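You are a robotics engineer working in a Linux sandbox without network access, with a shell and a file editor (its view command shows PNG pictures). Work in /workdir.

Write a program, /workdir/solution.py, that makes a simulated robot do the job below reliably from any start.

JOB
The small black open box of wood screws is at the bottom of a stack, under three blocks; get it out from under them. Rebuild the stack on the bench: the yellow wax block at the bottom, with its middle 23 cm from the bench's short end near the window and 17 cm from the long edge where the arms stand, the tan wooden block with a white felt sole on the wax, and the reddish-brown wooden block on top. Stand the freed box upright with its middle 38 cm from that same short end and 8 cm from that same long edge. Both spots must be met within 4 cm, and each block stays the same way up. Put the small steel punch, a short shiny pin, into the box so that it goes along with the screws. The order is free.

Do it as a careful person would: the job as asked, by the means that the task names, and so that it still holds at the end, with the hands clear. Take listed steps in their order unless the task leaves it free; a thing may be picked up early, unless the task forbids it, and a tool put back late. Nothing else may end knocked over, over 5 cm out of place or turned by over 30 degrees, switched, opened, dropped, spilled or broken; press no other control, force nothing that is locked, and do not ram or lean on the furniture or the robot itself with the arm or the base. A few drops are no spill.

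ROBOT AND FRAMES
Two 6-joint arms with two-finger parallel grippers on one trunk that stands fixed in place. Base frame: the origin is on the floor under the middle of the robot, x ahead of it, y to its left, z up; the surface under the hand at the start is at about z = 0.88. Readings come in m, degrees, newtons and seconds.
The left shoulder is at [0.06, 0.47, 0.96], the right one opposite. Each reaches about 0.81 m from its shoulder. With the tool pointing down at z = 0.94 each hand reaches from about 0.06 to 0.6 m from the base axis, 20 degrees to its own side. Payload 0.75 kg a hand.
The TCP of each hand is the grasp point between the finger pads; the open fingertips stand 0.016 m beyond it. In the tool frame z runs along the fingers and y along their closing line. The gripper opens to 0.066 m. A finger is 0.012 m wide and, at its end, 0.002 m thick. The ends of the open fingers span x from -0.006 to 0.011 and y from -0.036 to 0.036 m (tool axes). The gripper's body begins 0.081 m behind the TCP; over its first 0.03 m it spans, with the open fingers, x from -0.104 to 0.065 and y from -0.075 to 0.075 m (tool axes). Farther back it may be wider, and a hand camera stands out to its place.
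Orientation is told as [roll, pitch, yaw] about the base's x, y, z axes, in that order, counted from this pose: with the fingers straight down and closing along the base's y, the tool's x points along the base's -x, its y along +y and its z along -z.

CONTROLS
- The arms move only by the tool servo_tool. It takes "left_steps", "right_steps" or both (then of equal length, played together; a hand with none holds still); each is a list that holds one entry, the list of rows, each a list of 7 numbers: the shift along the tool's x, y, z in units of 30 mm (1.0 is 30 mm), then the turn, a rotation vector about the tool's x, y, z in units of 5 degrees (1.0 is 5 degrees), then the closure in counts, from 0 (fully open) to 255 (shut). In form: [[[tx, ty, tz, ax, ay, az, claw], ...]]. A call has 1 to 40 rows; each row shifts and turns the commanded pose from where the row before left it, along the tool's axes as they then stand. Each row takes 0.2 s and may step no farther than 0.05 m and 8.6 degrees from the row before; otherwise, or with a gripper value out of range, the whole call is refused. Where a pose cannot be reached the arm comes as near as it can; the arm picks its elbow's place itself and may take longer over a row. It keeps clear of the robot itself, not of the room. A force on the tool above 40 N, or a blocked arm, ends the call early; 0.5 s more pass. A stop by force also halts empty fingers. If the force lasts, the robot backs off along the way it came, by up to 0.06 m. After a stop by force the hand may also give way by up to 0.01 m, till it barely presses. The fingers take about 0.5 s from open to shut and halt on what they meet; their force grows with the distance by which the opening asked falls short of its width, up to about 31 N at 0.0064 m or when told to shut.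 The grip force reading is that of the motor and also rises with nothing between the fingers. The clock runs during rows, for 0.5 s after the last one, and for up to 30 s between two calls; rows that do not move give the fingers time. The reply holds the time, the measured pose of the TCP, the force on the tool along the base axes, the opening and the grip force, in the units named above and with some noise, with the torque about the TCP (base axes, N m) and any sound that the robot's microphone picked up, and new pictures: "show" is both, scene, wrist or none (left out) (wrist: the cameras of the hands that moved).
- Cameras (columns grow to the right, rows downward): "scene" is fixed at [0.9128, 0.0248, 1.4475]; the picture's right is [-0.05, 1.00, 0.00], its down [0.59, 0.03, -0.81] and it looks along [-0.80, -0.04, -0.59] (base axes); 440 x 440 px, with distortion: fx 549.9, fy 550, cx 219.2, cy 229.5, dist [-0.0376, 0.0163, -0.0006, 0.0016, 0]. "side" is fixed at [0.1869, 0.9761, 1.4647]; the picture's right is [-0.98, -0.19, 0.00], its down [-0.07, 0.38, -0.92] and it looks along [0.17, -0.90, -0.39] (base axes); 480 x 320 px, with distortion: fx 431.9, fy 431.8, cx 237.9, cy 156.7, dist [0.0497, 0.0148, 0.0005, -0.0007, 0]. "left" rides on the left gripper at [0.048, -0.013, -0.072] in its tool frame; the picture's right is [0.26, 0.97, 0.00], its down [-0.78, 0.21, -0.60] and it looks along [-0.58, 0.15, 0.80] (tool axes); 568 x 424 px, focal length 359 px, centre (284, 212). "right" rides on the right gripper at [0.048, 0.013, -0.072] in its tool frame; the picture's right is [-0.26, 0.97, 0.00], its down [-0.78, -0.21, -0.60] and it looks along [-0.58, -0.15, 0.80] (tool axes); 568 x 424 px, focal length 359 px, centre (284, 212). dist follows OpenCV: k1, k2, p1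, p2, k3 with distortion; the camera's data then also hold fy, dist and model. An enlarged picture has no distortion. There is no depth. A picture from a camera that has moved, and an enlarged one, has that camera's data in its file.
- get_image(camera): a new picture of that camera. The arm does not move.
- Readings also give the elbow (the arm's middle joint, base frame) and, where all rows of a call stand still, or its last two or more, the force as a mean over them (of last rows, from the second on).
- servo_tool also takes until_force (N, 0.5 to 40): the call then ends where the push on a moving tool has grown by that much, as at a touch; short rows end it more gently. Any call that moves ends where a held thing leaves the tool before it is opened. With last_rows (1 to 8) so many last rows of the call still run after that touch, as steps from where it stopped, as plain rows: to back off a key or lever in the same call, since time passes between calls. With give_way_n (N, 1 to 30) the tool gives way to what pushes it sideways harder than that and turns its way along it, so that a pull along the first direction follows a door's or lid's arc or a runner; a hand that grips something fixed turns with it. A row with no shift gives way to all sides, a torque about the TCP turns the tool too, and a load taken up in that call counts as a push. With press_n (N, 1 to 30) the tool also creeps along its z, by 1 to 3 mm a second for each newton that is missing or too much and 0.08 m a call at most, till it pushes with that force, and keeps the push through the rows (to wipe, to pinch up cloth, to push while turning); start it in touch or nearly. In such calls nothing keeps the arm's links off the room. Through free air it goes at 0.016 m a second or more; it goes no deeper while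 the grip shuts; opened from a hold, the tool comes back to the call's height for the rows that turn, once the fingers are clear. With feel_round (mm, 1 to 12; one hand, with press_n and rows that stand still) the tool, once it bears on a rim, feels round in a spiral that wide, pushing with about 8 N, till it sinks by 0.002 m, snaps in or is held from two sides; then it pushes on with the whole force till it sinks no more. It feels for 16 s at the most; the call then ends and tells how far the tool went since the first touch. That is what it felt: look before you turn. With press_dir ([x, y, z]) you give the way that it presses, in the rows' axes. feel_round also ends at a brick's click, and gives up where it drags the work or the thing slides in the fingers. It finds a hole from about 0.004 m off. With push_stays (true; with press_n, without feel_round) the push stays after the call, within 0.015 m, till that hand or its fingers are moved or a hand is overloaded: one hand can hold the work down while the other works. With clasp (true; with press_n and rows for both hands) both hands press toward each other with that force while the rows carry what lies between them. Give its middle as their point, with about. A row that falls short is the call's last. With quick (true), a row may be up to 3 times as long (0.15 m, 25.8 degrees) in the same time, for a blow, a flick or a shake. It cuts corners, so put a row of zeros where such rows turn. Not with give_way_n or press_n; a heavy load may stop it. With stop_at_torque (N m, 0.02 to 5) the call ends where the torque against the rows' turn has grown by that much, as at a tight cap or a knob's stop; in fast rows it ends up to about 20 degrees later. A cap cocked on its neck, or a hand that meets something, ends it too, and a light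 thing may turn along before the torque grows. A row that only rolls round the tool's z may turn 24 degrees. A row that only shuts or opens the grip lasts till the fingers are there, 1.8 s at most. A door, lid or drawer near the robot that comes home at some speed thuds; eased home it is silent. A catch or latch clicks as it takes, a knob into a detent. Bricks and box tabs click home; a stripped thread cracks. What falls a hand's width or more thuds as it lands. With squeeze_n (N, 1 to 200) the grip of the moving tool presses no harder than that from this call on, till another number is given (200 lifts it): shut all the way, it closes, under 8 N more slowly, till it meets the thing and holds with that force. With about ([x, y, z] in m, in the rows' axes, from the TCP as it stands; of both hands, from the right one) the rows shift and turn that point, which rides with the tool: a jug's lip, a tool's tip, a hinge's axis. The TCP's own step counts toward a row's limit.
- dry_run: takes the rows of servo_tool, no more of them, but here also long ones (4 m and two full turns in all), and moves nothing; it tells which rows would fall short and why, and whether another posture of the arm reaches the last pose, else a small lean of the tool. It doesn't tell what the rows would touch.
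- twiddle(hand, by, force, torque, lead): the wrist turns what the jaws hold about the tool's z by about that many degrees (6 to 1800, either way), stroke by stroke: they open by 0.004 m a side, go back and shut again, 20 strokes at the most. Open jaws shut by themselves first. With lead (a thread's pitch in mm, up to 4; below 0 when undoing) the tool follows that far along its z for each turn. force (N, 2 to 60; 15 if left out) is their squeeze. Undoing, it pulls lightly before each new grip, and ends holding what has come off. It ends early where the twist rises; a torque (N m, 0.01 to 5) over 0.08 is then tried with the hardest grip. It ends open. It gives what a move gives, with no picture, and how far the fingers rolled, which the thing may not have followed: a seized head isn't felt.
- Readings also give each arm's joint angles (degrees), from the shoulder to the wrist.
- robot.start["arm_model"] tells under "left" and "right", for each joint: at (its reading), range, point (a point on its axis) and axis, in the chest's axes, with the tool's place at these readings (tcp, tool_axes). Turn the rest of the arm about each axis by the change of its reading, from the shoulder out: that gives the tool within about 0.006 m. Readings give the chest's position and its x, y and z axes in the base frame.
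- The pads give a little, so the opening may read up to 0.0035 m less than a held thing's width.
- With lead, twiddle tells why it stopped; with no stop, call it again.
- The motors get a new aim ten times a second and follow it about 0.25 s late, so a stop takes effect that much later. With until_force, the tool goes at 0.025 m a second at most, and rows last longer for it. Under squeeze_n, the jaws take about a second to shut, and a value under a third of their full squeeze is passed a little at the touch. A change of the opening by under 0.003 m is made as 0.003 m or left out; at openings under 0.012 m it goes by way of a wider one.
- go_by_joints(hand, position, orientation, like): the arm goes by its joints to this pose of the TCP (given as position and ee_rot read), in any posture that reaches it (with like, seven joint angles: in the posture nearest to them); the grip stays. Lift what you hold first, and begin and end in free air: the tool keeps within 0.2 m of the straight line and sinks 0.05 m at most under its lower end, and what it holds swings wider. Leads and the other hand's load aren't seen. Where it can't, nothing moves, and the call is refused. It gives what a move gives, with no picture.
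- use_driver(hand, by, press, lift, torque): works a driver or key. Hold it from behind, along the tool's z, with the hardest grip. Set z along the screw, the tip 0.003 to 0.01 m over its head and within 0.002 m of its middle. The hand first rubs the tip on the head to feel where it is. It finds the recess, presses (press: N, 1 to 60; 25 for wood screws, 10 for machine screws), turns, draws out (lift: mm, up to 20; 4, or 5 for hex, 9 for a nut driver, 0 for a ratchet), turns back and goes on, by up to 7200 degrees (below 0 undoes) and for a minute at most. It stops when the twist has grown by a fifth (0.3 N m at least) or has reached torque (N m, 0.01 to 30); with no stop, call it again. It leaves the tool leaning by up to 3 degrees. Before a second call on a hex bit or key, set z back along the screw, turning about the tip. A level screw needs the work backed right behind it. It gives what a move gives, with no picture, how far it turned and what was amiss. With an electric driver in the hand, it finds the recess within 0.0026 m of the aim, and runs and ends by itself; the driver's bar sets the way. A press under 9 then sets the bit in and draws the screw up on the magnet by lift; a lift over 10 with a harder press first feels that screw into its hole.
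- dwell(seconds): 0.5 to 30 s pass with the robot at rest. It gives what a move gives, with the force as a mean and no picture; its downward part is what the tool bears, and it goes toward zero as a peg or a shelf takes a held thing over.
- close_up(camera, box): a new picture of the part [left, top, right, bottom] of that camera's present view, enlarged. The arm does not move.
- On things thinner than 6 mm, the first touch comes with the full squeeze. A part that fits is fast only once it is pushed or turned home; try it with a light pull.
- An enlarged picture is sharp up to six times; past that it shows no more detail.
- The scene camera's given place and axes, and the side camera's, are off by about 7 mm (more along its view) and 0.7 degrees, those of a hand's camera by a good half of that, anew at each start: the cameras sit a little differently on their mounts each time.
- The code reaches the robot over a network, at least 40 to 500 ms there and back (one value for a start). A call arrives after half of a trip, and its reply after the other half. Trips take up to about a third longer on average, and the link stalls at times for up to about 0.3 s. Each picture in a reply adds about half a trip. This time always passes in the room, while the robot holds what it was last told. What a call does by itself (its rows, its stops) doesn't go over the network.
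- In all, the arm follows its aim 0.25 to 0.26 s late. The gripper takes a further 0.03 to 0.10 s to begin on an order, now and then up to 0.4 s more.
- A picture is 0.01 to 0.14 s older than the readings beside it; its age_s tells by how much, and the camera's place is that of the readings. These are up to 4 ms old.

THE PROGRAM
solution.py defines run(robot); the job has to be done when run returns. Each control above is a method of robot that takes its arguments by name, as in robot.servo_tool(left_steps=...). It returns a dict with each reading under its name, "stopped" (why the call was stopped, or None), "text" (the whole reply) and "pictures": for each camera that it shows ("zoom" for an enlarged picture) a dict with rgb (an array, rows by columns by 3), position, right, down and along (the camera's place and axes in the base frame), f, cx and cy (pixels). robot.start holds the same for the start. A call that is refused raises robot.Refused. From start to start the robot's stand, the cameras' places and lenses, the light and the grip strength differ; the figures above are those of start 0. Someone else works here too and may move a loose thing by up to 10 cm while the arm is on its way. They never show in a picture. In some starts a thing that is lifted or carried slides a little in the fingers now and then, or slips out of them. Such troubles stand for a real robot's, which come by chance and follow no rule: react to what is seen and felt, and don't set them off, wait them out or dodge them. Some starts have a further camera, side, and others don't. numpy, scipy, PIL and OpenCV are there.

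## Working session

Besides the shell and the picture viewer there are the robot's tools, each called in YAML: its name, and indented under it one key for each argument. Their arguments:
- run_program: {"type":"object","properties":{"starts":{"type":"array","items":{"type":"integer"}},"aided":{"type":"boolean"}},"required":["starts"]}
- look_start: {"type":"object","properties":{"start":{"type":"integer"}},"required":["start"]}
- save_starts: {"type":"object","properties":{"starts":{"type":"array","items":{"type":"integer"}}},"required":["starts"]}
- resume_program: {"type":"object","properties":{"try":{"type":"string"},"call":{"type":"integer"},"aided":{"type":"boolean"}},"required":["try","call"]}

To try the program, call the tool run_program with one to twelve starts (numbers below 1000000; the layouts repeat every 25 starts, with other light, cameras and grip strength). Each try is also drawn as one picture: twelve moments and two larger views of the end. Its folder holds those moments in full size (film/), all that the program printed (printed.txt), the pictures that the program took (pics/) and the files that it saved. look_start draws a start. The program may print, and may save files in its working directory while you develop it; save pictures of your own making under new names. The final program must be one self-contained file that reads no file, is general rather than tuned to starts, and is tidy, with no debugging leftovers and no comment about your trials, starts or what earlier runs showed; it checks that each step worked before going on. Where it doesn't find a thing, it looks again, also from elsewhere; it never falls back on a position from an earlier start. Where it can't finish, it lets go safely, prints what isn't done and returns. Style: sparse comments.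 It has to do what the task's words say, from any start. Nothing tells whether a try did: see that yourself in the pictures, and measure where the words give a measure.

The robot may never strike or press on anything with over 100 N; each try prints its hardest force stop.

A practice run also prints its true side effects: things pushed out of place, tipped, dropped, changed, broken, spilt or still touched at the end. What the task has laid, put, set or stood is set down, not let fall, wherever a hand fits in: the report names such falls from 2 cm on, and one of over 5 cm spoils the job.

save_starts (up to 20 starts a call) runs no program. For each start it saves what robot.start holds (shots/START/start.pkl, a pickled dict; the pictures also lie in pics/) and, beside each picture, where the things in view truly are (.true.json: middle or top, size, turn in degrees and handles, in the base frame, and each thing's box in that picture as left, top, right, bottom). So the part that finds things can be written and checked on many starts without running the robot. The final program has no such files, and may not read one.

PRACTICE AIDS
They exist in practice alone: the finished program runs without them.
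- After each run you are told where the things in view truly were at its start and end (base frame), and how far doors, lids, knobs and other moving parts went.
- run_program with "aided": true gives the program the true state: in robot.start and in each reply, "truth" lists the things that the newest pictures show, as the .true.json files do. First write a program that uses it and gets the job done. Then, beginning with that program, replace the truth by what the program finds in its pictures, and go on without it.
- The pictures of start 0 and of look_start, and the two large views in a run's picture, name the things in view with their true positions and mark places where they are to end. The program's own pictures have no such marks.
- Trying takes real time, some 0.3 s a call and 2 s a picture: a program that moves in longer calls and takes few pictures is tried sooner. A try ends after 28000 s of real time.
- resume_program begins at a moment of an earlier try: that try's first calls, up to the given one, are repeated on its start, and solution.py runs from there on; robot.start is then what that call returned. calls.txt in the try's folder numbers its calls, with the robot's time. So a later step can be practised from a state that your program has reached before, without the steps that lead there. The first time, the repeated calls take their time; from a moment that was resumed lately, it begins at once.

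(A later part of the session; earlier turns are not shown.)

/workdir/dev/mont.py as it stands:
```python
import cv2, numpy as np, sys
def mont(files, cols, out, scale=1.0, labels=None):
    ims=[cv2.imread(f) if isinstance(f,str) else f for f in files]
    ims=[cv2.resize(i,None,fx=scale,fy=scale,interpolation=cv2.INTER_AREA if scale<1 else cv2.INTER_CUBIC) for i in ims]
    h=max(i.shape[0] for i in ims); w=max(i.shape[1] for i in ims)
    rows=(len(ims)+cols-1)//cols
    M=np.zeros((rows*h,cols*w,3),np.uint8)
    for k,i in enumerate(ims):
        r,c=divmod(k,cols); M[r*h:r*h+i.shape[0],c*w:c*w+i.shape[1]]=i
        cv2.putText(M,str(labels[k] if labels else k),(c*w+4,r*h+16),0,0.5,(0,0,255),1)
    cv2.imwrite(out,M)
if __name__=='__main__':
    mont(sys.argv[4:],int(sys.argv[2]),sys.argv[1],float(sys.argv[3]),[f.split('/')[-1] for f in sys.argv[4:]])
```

View /workdir/dev/m_scene0.png

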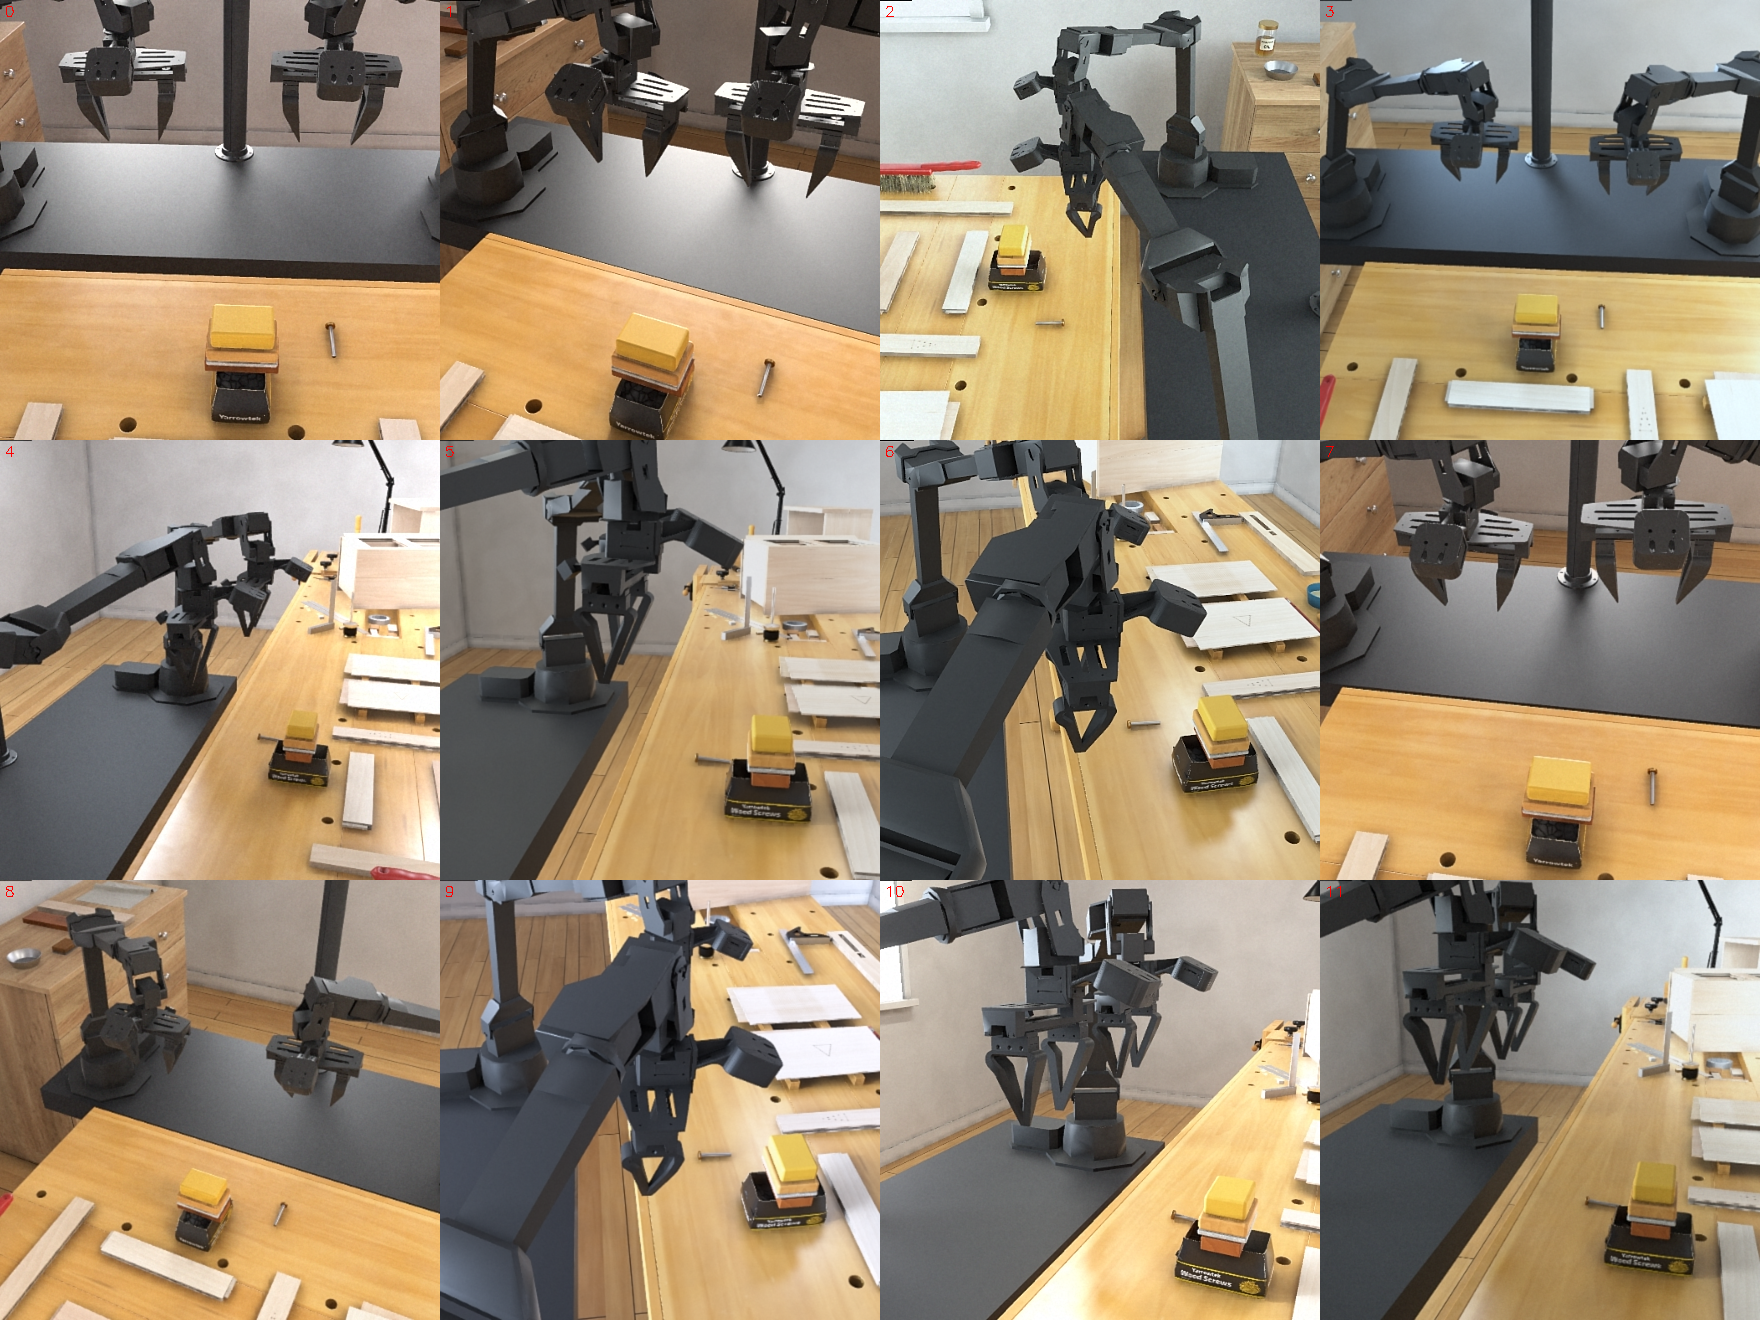

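View /workdir/dev/m_left.png

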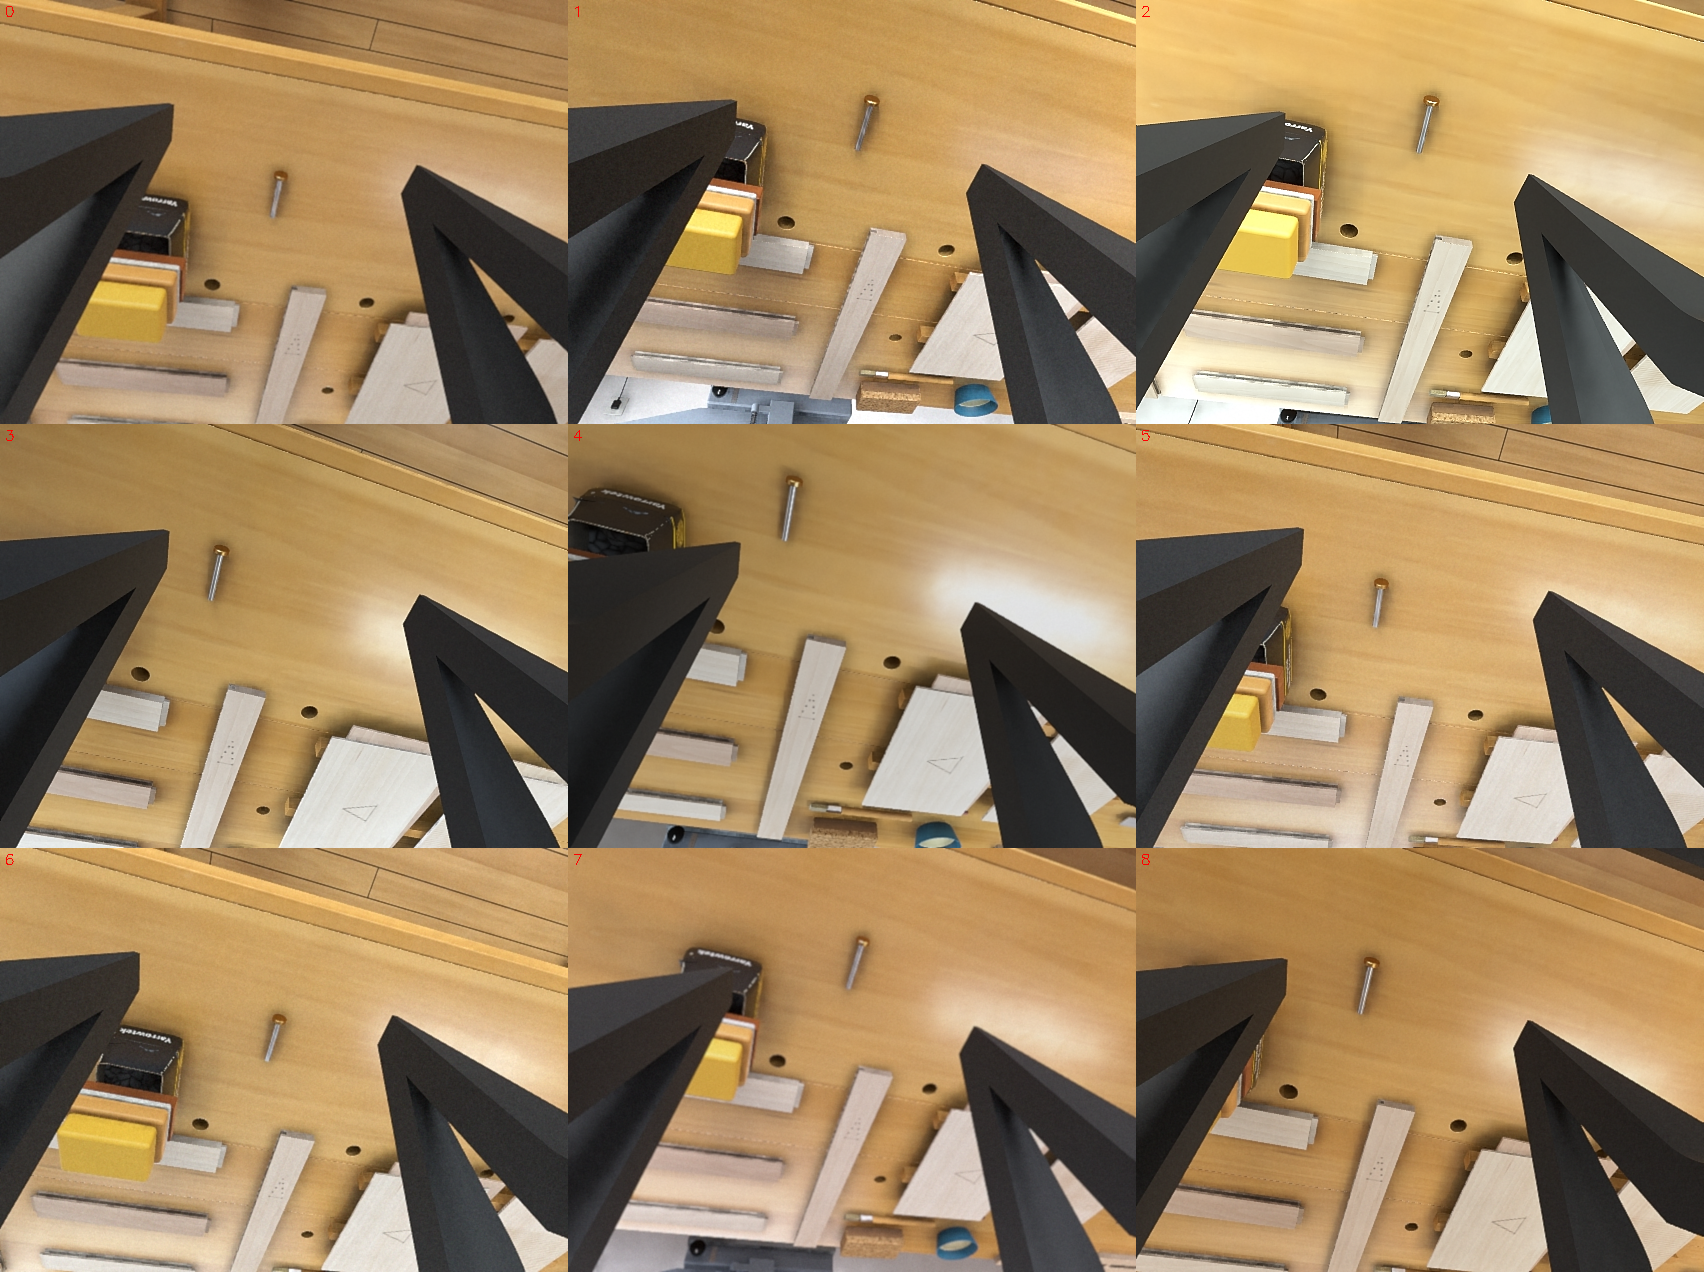

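View /workdir/dev/m_right.png

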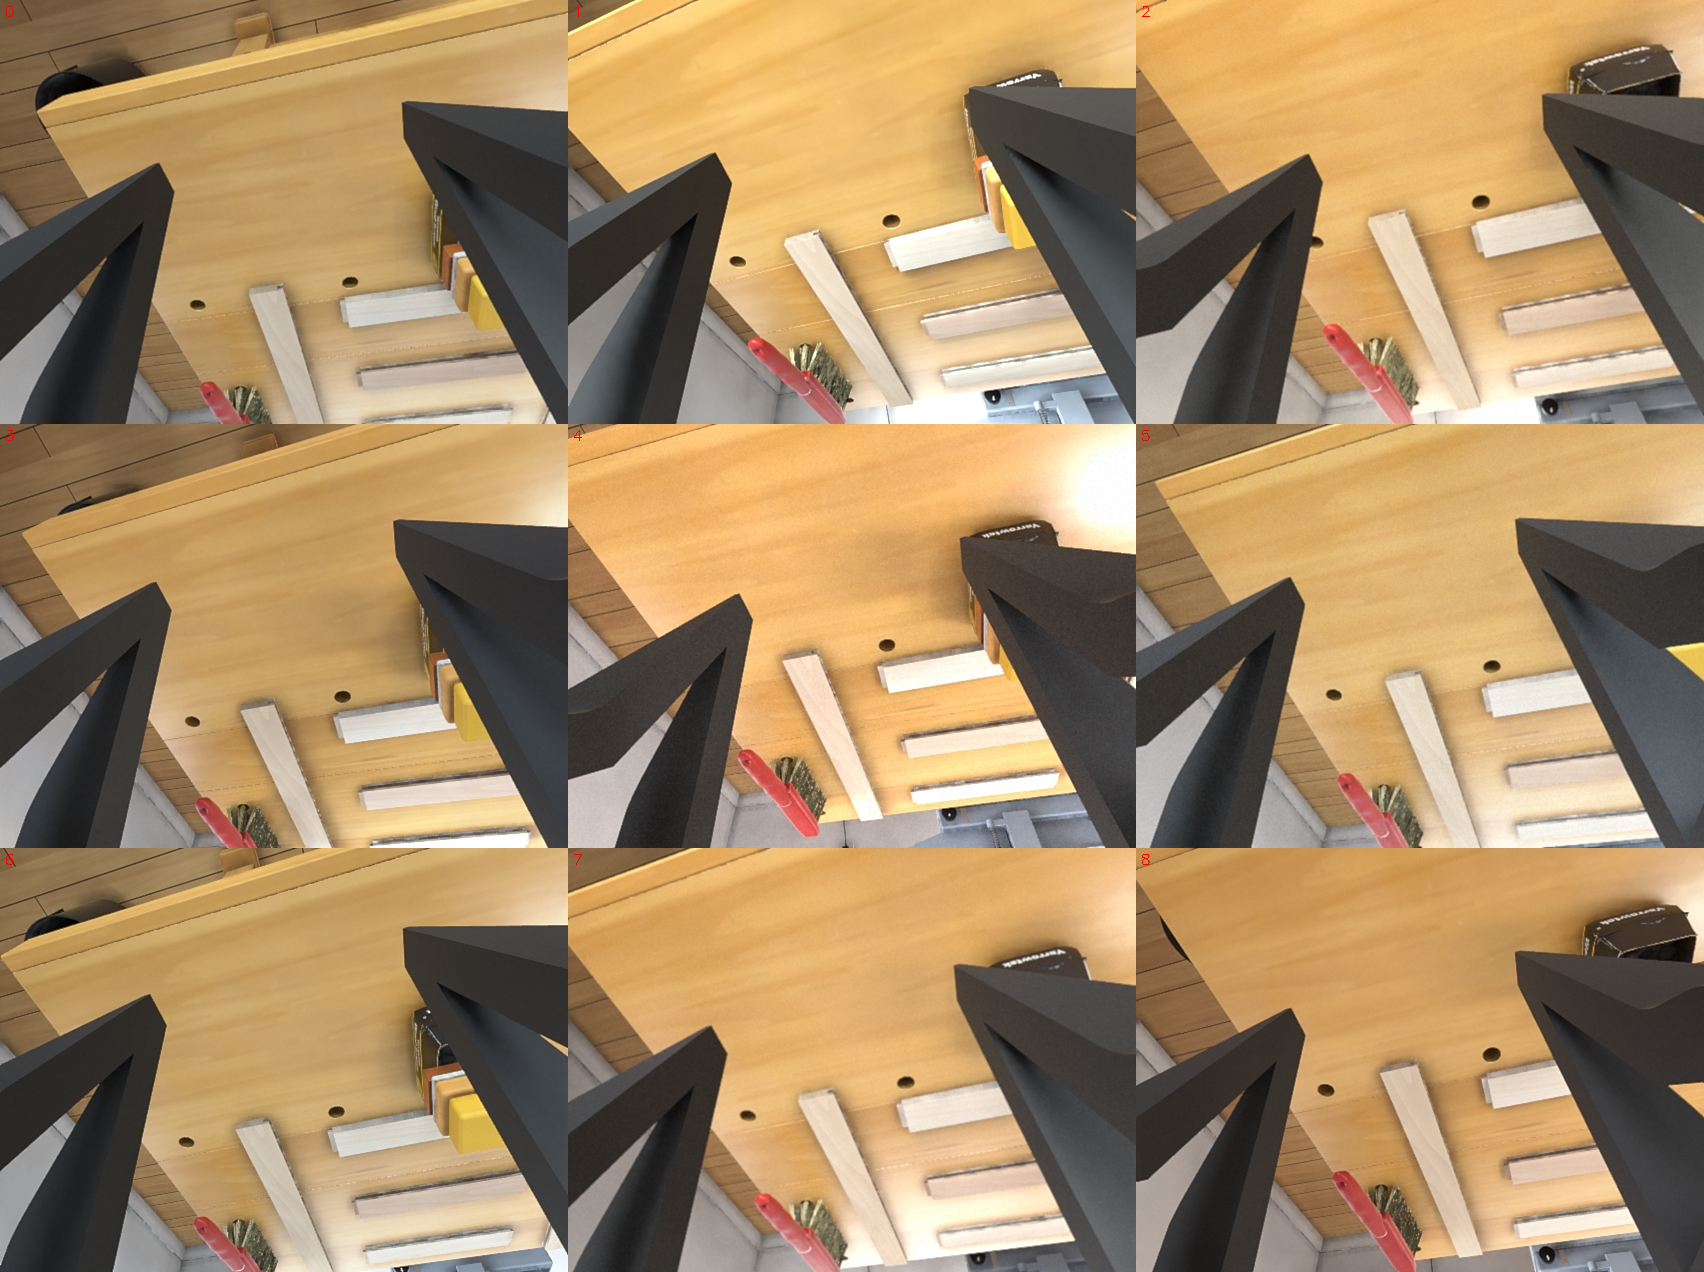

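```bash
cd /workdir/dev; cat > camerr.py <<'E'
import pickle, json, numpy as np
from scipy.spatial.transform import Rotation as Rot
from scipy.optimize import least_squares
import itertools
def corners(t):
    s=np.array(t['size'])/2
    R=Rot.from_euler('z',t['yaw'],degrees=True).as_matrix()
    return np.array([np.array(t['centre'])+R@(s*np.array(k)) for k in itertools.product([-1,1],repeat=3)])
def fit(pic,things):
    R0=np.array([pic['right'],pic['down'],pic['along']]).T; p0=np.array(pic['position'])
    T=[t for t in things if 'box' in t and t['name'] in('beeswax block','waxing block','cherry block','box of wood screws','near stile')]
    def res(x):
        R=Rot.from_rotvec(x[:3]).as_matrix()@R0; p=p0+x[3:]
        r=[]
        for t in T:
            if t['name']=='near stile': t=dict(t,size=[0.046,0.248,0.011],yaw=0,centre=t['centre'][:2]+[0.8855])
            q=(corners(t)-p)@R; uv=q[:,:2]/q[:,2:]*pic['f']+[pic['cx'],pic['cy']]
            r+=list(np.r_[uv.min(0),uv.max(0)]-t['box'])
        return np.r_[r,x[3:]*20]
    s=least_squares(res,np.zeros(6),loss='soft_l1')
    return s.x, np.sqrt(np.mean(s.fun**2)),len(T)
if __name__=='__main__':
  np.set_printoptions(precision=1,suppress=True,linewidth=150)
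  for s in range(25):
    d=pickle.load(open(f'../shots/{s}/start.pkl','rb'))
    o=''
    for c in('left','right'):
        x,e,n=fit(d['pictures'][c],json.load(open(f'../shots/{s}/pics/000_{c}.true.json'))['things'])
        o+=f'{c} {np.degrees(x[:3])} {x[3:]*1000} rms {e:.1f} n {n}   '
    print(s,o)
E
python3 camerr.py
```

```text
0 left [-14.6  -1.  -11.8] [-61.6 136.5   7.6] rms 19.0 n 5   right [23.4 -0.7 15.3] [-122.4 -265.7   32.9] rms 13.7 n 5   
1 left [-41.4 -15.7 -22.4] [ -91.1  339.9 -121.3] rms 18.1 n 5   right [29.3 -5.6 11.4] [ -84.8 -270.2    1.6] rms 23.4 n 5   
2 left [-41.4 -14.  -19.8] [ -86.1  295.4 -130.1] rms 15.5 n 5   right [14.3 28.2 14.7] [ 212.6 -120.8   31.2] rms 23.6 n 2   
3 left [-13.8 -19.9  10.7] [-747.9   13.1   11.7] rms 5.7 n 1   right [24.1 -3.9  6.8] [-170.9 -227.3   30. ] rms 14.6 n 5   
4 left [-52.3   2.3 -40.2] [ 218.6  285.2 -251.3] rms 24.6 n 4   right [27.2 -6.  24.8] [ -43.1 -309.7   -2.1] rms 23.7 n 5   
5 left [-38.3  -0.1 -23.8] [-76.2 425.9 -56.4] rms 12.4 n 5   right [38.6  0.5 40.7] [ 159.8 -361.6 -148.6] rms 8.0 n 2   
6 left [-7.   0.8 -7.4] [-6.1 75.8 -2.9] rms 11.6 n 5   right [28.7 -2.6 20.2] [ -54.4 -317.9  -14.1] rms 12.1 n 5   
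7 left [-19.9   1.5  -8.4] [-93.1 222.4 109.6] rms 19.5 n 5   right [40.  15.  34.4] [ 228.6 -274.7 -117.3] rms 27.4 n 2   
8 left [-25.7   5.  -22.1] [-63.  403.6  52.3] rms 23.3 n 5   right [32.1 17.5 27.5] [ 206.1 -211.1  -80.5] rms 32.8 n 2   
9 left [-51.6   6.  -45.7] [ 267.8  315.5 -243.5] rms 35.6 n 2   right [22.9 -4.1  5.4] [-187.8 -215.3   48.4] rms 14.4 n 5   
10 left [-39.7 -10.  -27.1] [-48.6 374.5 -88.1] rms 19.3 n 5   right [35.9 15.5 30.9] [ 234.7 -264.7  -95.1] rms 31.1 n 2   
11 left [-38.9  -4.8 -14.9] [-143.8  371.6  -72.8] rms 12.2 n 5   right [32.8 -9.3 14.7] [-135.9 -341.7  -57.7] rms 13.1 n 5   
12 left [-24.9  -6.  -31.7] [-48.5 384.7  17.2] rms 25.8 n 4   right [14.2 -6.  26.2] [ -29.8 -279.1    2.1] rms 26.5 n 4   
13 left [-41.   -5.5 -24.4] [-99.9 414.8 -37.1] rms 17.8 n 5   right [ 9.4 25.5 13.6] [177.5 -87.8  52.3] rms 1.4 n 2   
14 left [-40.7 -10.3 -18.2] [-108.3  333.5 -100.3] rms 17.7 n 5   right [33.4 -9.8 18.2] [-114.8 -293.3  -28.9] rms 16.7 n 5   
15 left [-34.7   4.8 -24.5] [-95.  505.6  26.3] rms 13.5 n 5   right [31.2 -5.1 30.4] [ -22.2 -418.6  -52.1] rms 12.9 n 5   
16 left [-49.6  10.  -37.4] [ 237.5  263.  -226.6] rms 23.9 n 2   right [27.9  2.2 25.6] [  12.8 -333.9   -4.7] rms 24.3 n 3   
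17 left [-40.5 -13.2 -26. ] [ -59.   334.5 -105.7] rms 20.8 n 5   right [28.8 -6.7 22.1] [ -74.4 -333.9  -26.7] rms 22.6 n 5   
18 left [-45.2   4.5 -33.5] [ 187.3  295.3 -200.8] rms 20.2 n 4   right [20.7  3.1  6. ] [-101.1 -176.6  110.4] rms 16.2 n 5   
19 left [-40.3  -2.7 -11. ] [-136.5  354.3  -11.7] rms 14.4 n 5   right [43.3  6.4 36.8] [ 200.1 -245.  -172.6] rms 26.2 n 2   
20 left [-39.3  -2.4 -15. ] [-126.2  422.3    2.3] rms 26.0 n 5   right [47.3  0.3 37.1] [ 202.8 -262.2 -213.1] rms 24.8 n 4   
21 left [ 2.  -1.2  1.7] [-49.4 -34.6  42.4] rms 15.0 n 5   right [31.8 14.8 29.5] [ 229.7 -251.3  -79.6] rms 31.2 n 2   
22 left [-33.8   1.1 -23.3] [-39.6 412.9   1.4] rms 21.0 n 5   right [ 40.4 -27.5  43.2] [ 132.3 -379.7 -208. ] rms 26.2 n 5   
23 left [-2.6 -1.5  4.4] [-137.1    8.8   92.6] rms 23.6 n 5   right [ 25.6 -15.3  11.9] [-155.  -234.2  -68.6] rms 16.0 n 5   
24 left [-42.   -5.3 -19.9] [-128.1  450.3   -9.9] rms 23.5 n 5   right [46.1 -4.7 38.5] [ 170.2 -273.4 -201.4] rms 21.3 n 4   
```

```bash
cd /workdir/dev; cat > ov.py <<'E'
import pickle, json, glob, numpy as np, cv2, itertools
from camerr import corners
from mont import mont
ims=[]
for s in [0,1,2,6,7,11]:
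    d=pickle.load(open(f'../shots/{s}/start.pkl','rb'))
    th={}
    for f in glob.glob(f'../shots/{s}/pics/*.true.json'):
        for t in json.load(open(f))['things']: th[t['name']]=t
    for c in('left','right'):
        pic=d['pictures'][c]; im=pic['rgb'][...,::-1].copy()
        R=np.array([pic['right'],pic['down'],pic['along']]).T; p=np.array(pic['position'])
        for n,t in th.items():
            if n=='near stile': t=dict(t,size=[0.046,0.248,0.011],yaw=0)
            if n=='centre punch': t=dict(t,size=[0.053,0.008,0.008],yaw=0)
            if n=='assembly end': t=dict(t,size=t['size']+[0],centre=t['top'])
            C=corners(t)
            for i in range(8):
                for b in(1,2,4):
                    if not i&b:
                        P=np.linspace(C[i],C[i|b],30); q=(P-p)@R; q=q[q[:,2]>0.05]
                        uv=q[:,:2]/q[:,2:]*pic['f']+[pic['cx'],pic['cy']]
                        cv2.polylines(im,[np.int32(uv*16)],False,(0,255,0),1,16,4)
        ims.append(im)
mont(ims[0::2]+ims[1::2],3,'o.png')
E
python3 ov.py
```

```text
(no output)
```

View /workdir/dev/o.png

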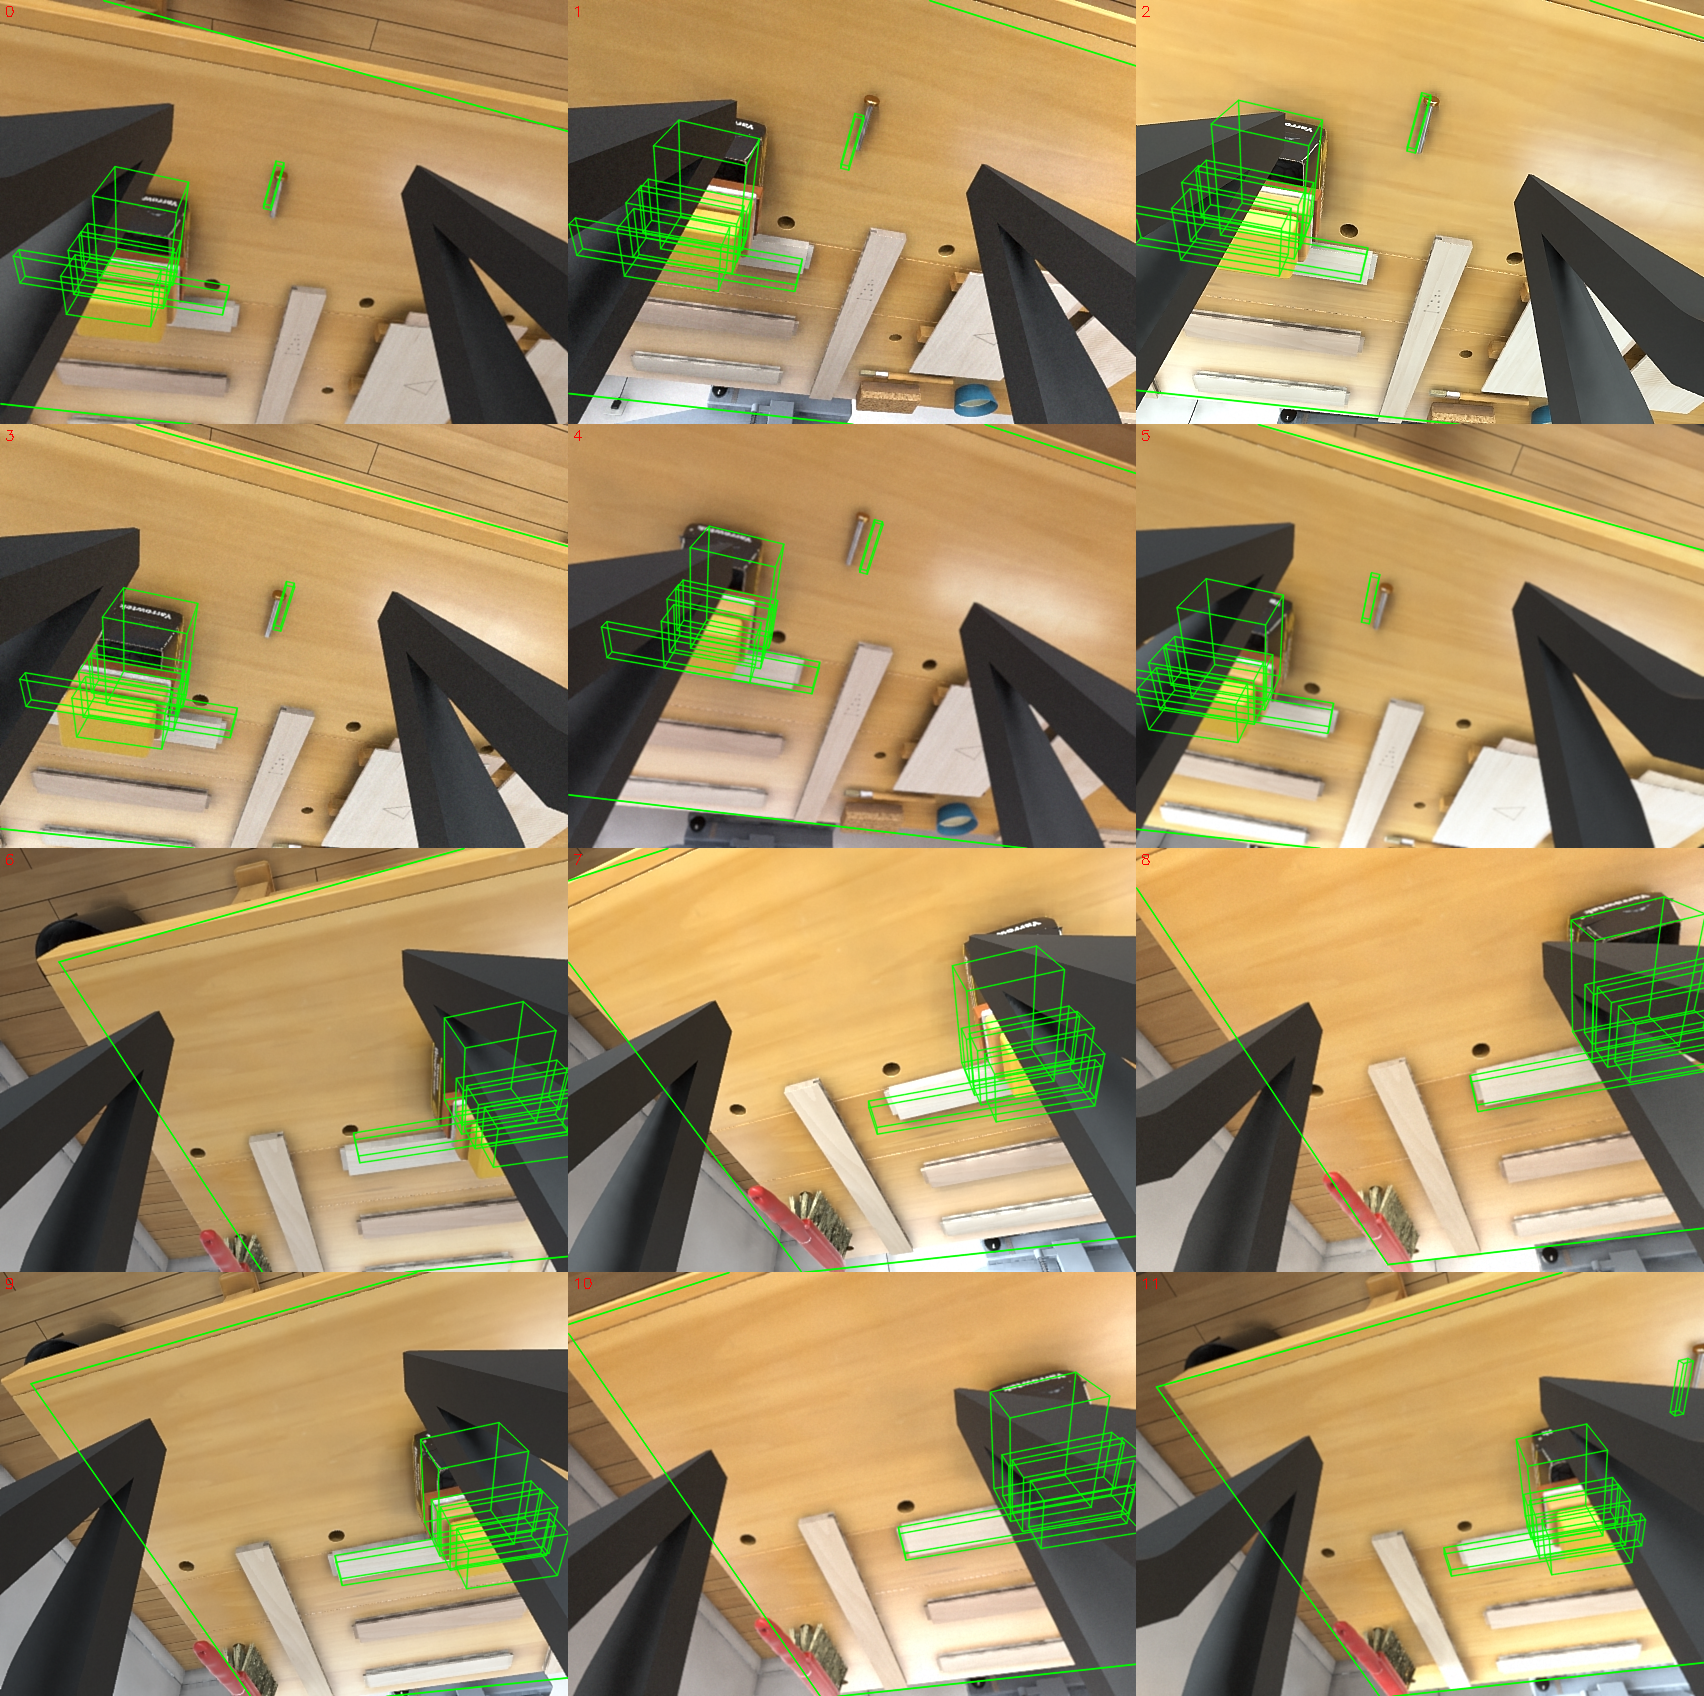

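```bash
cd /workdir/dev; cat > kin.py <<'E'
import pickle, numpy as np
from scipy.spatial.transform import Rotation as Rot
from scipy.optimize import least_squares
R0=np.diag([-1.,1,-1])
D=pickle.load(open('/workdir/shots/0/start.pkl','rb'))
def fk(side,q,M=D['arm_model']):
    m=M[side]; R=np.eye(3); t=np.zeros(3); pts=[]
    for i in range(7):
        a=np.array(m['axis'][i]); p=np.array(m['point'][i])
        pts.append(R@p+t+[0,0,0.96])
        if not a.any(): continue
        r=Rot.from_rotvec(a/np.linalg.norm(a)*np.radians(q[i]-m['at'][i])).as_matrix()
        t=R@(p-r@p)+t; R=R@r
    return R@np.array(m['tcp'])+t+[0,0,0.96], R@np.array(m['tool_axes']).T, pts
def ik(side,p,R,q0):
    m=D['arm_model'][side]; idx=[0,1,3,4,5,6]
    rg=np.array(m['range'])[idx]
    def res(x):
        q=np.zeros(7); q[idx]=x; a,b,_=fk(side,q)
        return np.r_[(a-p)*1000,Rot.from_matrix(b@R.T).as_rotvec()*200]
    s=least_squares(res,np.clip(np.array(q0,float)[idx],rg[:,0]+.1,rg[:,1]-.1),bounds=(rg[:,0],rg[:,1]))
    q=np.zeros(7); q[idx]=s.x
    return q,np.linalg.norm(s.fun)
def tool(head,tilt,flip=False):
    """fingers lean by tilt toward heading; unflipped: camera on the trailing (lower) side"""
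    R=Rot.from_euler('z',head,degrees=True).as_matrix()@Rot.from_euler('y',-tilt,degrees=True).as_matrix()@R0
    return R@np.diag([-1.,-1,1]) if flip else R
if __name__=='__main__':
    np.set_printoptions(precision=0,suppress=True)
    for p in [(0.48,0.03,0.99),(0.48,0.03,0.94),(0.43,-0.02,0.99),(0.445,-0.115,0.895),(0.395,-0.165,0.895)]:
      for t in (25,30,35,40,45):
        o=f'{p} {t} '
        for flip,q7 in((0,0),(1,150),(1,-150)):
            q,e=ik('right',np.array(p),tool(90,t,flip),[50,30,0,40,0,70,q7]); o+=f'{q} {e:.1f}  '
        print(o)
E
python3 kin.py
```

```text
(0.48, 0.03, 0.99) 25 [ 45.  59.   0.  11.  17.  88. -42.] 15.3  [ 45.  59.   0.  11.  18.  88. 138.] 15.3  [  57.   32.    0.   70.  -22.   40. -175.] 137.8  
(0.48, 0.03, 0.99) 30 [ 44.  59.   0.  11.  21.  86. -43.] 6.2  [ 44.  60.   0.  11.  21.  86. 137.] 6.2  [  57.   31.    0.   74.  -23.   33. -175.] 134.6  
(0.48, 0.03, 0.99) 35 [ 43.  54.   0.  24.  26.  78. -47.] 0.0  [ 43.  54.   0.  24.  26.  78. 133.] 0.0  [  56.   29.    0.   78.  -24.   25. -175.] 131.5  
(0.48, 0.03, 0.99) 40 [ 42.  48.   0.  38.  31.  69. -53.] 0.0  [ 41.  48.   0.  38.  31.  69. 127.] 0.0  [  55.   28.    0.   82.  -24.   17. -175.] 128.6  
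(0.48, 0.03, 0.99) 45 [ 41.  44.   0.  46.  37.  62. -59.] 0.0  [ 40.  44.   0.  46.  37.  62. 121.] 0.0  [  54.   28.    0.   86.  -25.   10. -175.] 125.7  
(0.48, 0.03, 0.94) 25 [ 45.  64.   0.  11.  17.  86. -43.] 4.7  [ 45.  64.   0.  11.  18.  86. 137.] 4.7  [  57.   35.    0.   75.  -26.   32. -175.] 130.4  
(0.48, 0.03, 0.94) 30 [ 44.  56.   0.  27.  22.  76. -48.] 0.0  [ 44.  56.   0.  27.  22.  76. 132.] 0.0  [  56.   34.    0.   79.  -26.   24. -175.] 127.1  
(0.48, 0.03, 0.94) 35 [ 43.  51.   0.  39.  27.  67. -53.] 0.0  [ 43.  51.   0.  39.  27.  67. 127.] 0.0  [  55.   33.    0.   83.  -27.   17. -175.] 124.0  
(0.48, 0.03, 0.94) 40 [ 42.  48.   0.  47.  33.  61. -59.] 0.0  [ 41.  48.   0.  47.  34.  61. 121.] 0.0  [  54.   32.    0.   86.  -28.    9. -175.] 120.9  
(0.48, 0.03, 0.94) 45 [ 41.  46.   0.  53.  41.  56. -65.] 0.0  [ 40.  46.   0.  53.  41.  56. 115.] 0.0  [  52.   32.    0.   89.  -29.    1. -175.] 118.0  
(0.43, -0.02, 0.99) 25 [ 45.  35.   0.  55.  18.  73. -48.] 0.0  [ 45.  35.   0.  55.  18.  72. 132.] 0.0  [  58.   21.    0.   88.  -24.   36. -175.] 125.7  
(0.43, -0.02, 0.99) 30 [ 43.  32.   0.  62.  23.  67. -52.] 0.0  [ 43.  32.   0.  62.  23.  66. 128.] 0.0  [  58.   19.    0.   92.  -25.   28. -175.] 123.1  
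(0.43, -0.02, 0.99) 35 [ 42.  30.   0.  67.  29.  61. -57.] 0.0  [ 42.  30.   0.  67.  29.  61. 123.] 0.0  [  57.   18.    0.   96.  -25.   20. -175.] 120.6  
(0.43, -0.02, 0.99) 40 [ 41.  28.   0.  72.  35.  57. -63.] 0.0  [ 41.  28.   0.  72.  36.  57. 117.] 0.0  [  55.   17.    0.  100.  -26.   12. -175.] 118.1  
(0.43, -0.02, 0.99) 45 [ 40.  27.   0.  76.  43.  53. -70.] 0.0  [ 40.  27.   0.  76.  43.  53. 110.] 0.0  [  54.   17.    0.  103.  -27.    4. -175.] 115.6  
(0.445, -0.115, 0.895) 25 [ 35.  28.   0.  85.  25.  54. -68.] 0.0  [ 35.  28.   0.  85.  25.  54. 112.] 0.0  [  46.   19.    0.  114.  -41.    6. -175.] 114.9  
(0.445, -0.115, 0.895) 30 [ 34.  28.   0.  88.  32.  51. -74.] 0.0  [ 34.  28.   0.  88.  32.  51. 106.] 0.0  [  34.   28.    0.   88. -148.  -51.  -74.] 0.0  
(0.445, -0.115, 0.895) 35 [ 32.  27.   0.  91.  40.  49. -81.] 0.0  [32. 27.  0. 91. 40. 49. 98.] 0.0  [  32.   27.    0.   91. -140.  -49.  -82.] 0.0  
(0.445, -0.115, 0.895) 40 [ 30.  27.   0.  94.  48.  48. -89.] 0.0  [30. 27.  0. 94. 48. 48. 90.] 0.0  [  30.   27.    0.   94. -132.  -48.  -90.] 0.0  
(0.445, -0.115, 0.895) 45 [ 29.  27.   0.  96.  57.  48. -98.] 0.0  [29. 27.  0. 96. 57. 48. 82.] 0.0  [  29.   27.    0.   96. -123.  -48.  -98.] 0.0  
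(0.395, -0.165, 0.895) 25 [ 33.  17.   0. 104.  28.  48. -74.] 0.0  [ 33.  17.   0. 104.  28.  48. 106.] 0.0  [  45.   11.    0.  128.  -43.    2. -175.] 105.5  
(0.395, -0.165, 0.895) 30 [ 31.  16.   0. 107.  36.  46. -81.] 0.0  [ 31.  16.   0. 107.  36.  46.  98.] 0.0  [  31.   16.    0.  107. -144.  -46.  -82.] 0.0  
(0.395, -0.165, 0.895) 35 [ 30.  16.   0. 109.  45.  45. -90.] 0.0  [ 30.  16.   0. 109.  45.  45.  90.] 0.0  [  30.   16.    0.  109. -135.  -45.  -90.] 0.0  
(0.395, -0.165, 0.895) 40 [ 28.  16.   0. 111.  53.  45. -99.] 0.0  [ 28.  16.   0. 111.  53.  45.  81.] 0.0  [  28.   16.    0.  111. -127.  -45.  -99.] 0.0  
(0.395, -0.165, 0.895) 45 [  26.   17.    0.  113.   62.   46. -108.] 0.0  [ 26.  17.   0. 113.  62.  46.  72.] 0.0  [  26.   17.    0.  113. -118.  -46. -108.] 0.0  
```

```bash
cd /workdir; cat > solution.py <<'E'
import pickle
import numpy as np
from scipy.spatial.transform import Rotation as Rot
R0=np.diag([-1.,1,-1])
def tool(head,tilt,flip=False):
    R=Rot.from_euler('z',head,degrees=True).as_matrix()@Rot.from_euler('y',-tilt,degrees=True).as_matrix()@R0
    return R@np.diag([-1.,-1,1]) if flip else R
def rpy(R): return Rot.from_matrix(R@R0.T).as_euler('xyz',degrees=True)
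def mat(e): return Rot.from_euler('xyz',e,degrees=True).as_matrix()@R0
LOG=[]
class A:
    def __init__(s,robot,side):
        s.robot,s.side=robot,side; s.claw=0; s.read(robot.start); s.cp,s.cR=s.p.copy(),s.R.copy()
    def read(s,r):
        s.r=r; s.p=np.array(r[s.side+'_position']); s.R=mat(r[s.side+'_ee_rot'])
    def rows(s,p0,R0_,p,R,step=0.02,ang=6):
        w=Rot.from_matrix(R0_.T@R).as_rotvec()
        n=int(max(1,np.ceil(np.linalg.norm(p-p0)/step),np.ceil(np.degrees(np.linalg.norm(w))/ang)))
        out=[]
        for i in range(n):
            Ri=R0_@Rot.from_rotvec(w*i/n).as_matrix()
            out.append(list(Ri.T@(p-p0)/n/0.03)+list(np.degrees(w)/n/5)+[s.claw])
        return out
    def go(s,p,R,tag='',show=None,**k):
        p=np.array(p,float)
        rows=s.rows(s.p,s.R,p,R)
        if show: k['show']=show
        r=s.robot.servo_tool(**{s.side+'_steps':[rows]},**k); s.read(r)
        print(tag,'want',p,np.round(rpy(R),1),'got',s.p,r[s.side+'_ee_rot'],'err',np.round((s.p-p)*1000,1),np.round(np.degrees(Rot.from_matrix(s.R@R.T).as_rotvec()),1),r['stopped'],r[s.side+'_wrist_force'],r[s.side+'_joint angles'])
        LOG.append((tag,r))
        return r
def run(robot):
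    a=A(robot,'right')
    for c,b in(('scene',[190,295,350,440]),('side',[160,160,235,235])):
        LOG.append((c,robot.close_up(camera=c,box=b)))
    for i in range(3):
        r=robot.servo_tool(right_steps=[[[0,0,0,0,0,0,0]]]); a.read(r); print('zero',a.p,r['right_ee_rot'],r['time'])
    print(r['text'])
    a.go([0.40,-0.10,1.10],tool(90,35),'n1','wrist')
    for i in range(3):
        r=robot.servo_tool(right_steps=[[[0,0,0,0,0,0,0]]]); a.read(r); print('zero',a.p,r['right_ee_rot'],r['time'])
    a.go([0.48,-0.07,1.03],tool(90,35),'n2','both')
    print(a.r['text'])
    for i in range(3):
        r=robot.servo_tool(right_steps=[[[0,0,0,0,0,0,0]]]); a.read(r); print('zero',a.p,r['right_ee_rot'],r['time'])
    a.go([0.48,-0.04,1.02],tool(90,35),'n3','both')
    a.go([0.40,-0.14,1.08],tool(90,35),'n4')
    a.go([0.40,-0.14,1.08],tool(0,0),'n5','wrist')
    a.go([0.40,-0.14,1.08],tool(-60,0),'n6','wrist')
    a.go([0.42,-0.10,1.08],tool(90,35,True),'f1','both')
    a.go([0.48,-0.04,1.06],tool(90,35,True),'f2','both')
    a.go([0.48,0.0,1.03],tool(90,35,True),'f3','both')
    a.go([0.445,-0.115,1.06],tool(90,35,True),'f4','wrist')
    a.go([0.445,-0.115,0.93],tool(90,35,True),'f5','both')
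    LOG.append(('sc',robot.get_image(camera='side')))
    a.go([0.445,-0.115,1.06],tool(90,35,True),'f6')
    pickle.dump(LOG,open('log.pkl','wb'))
E
```

```text
(no output)
```

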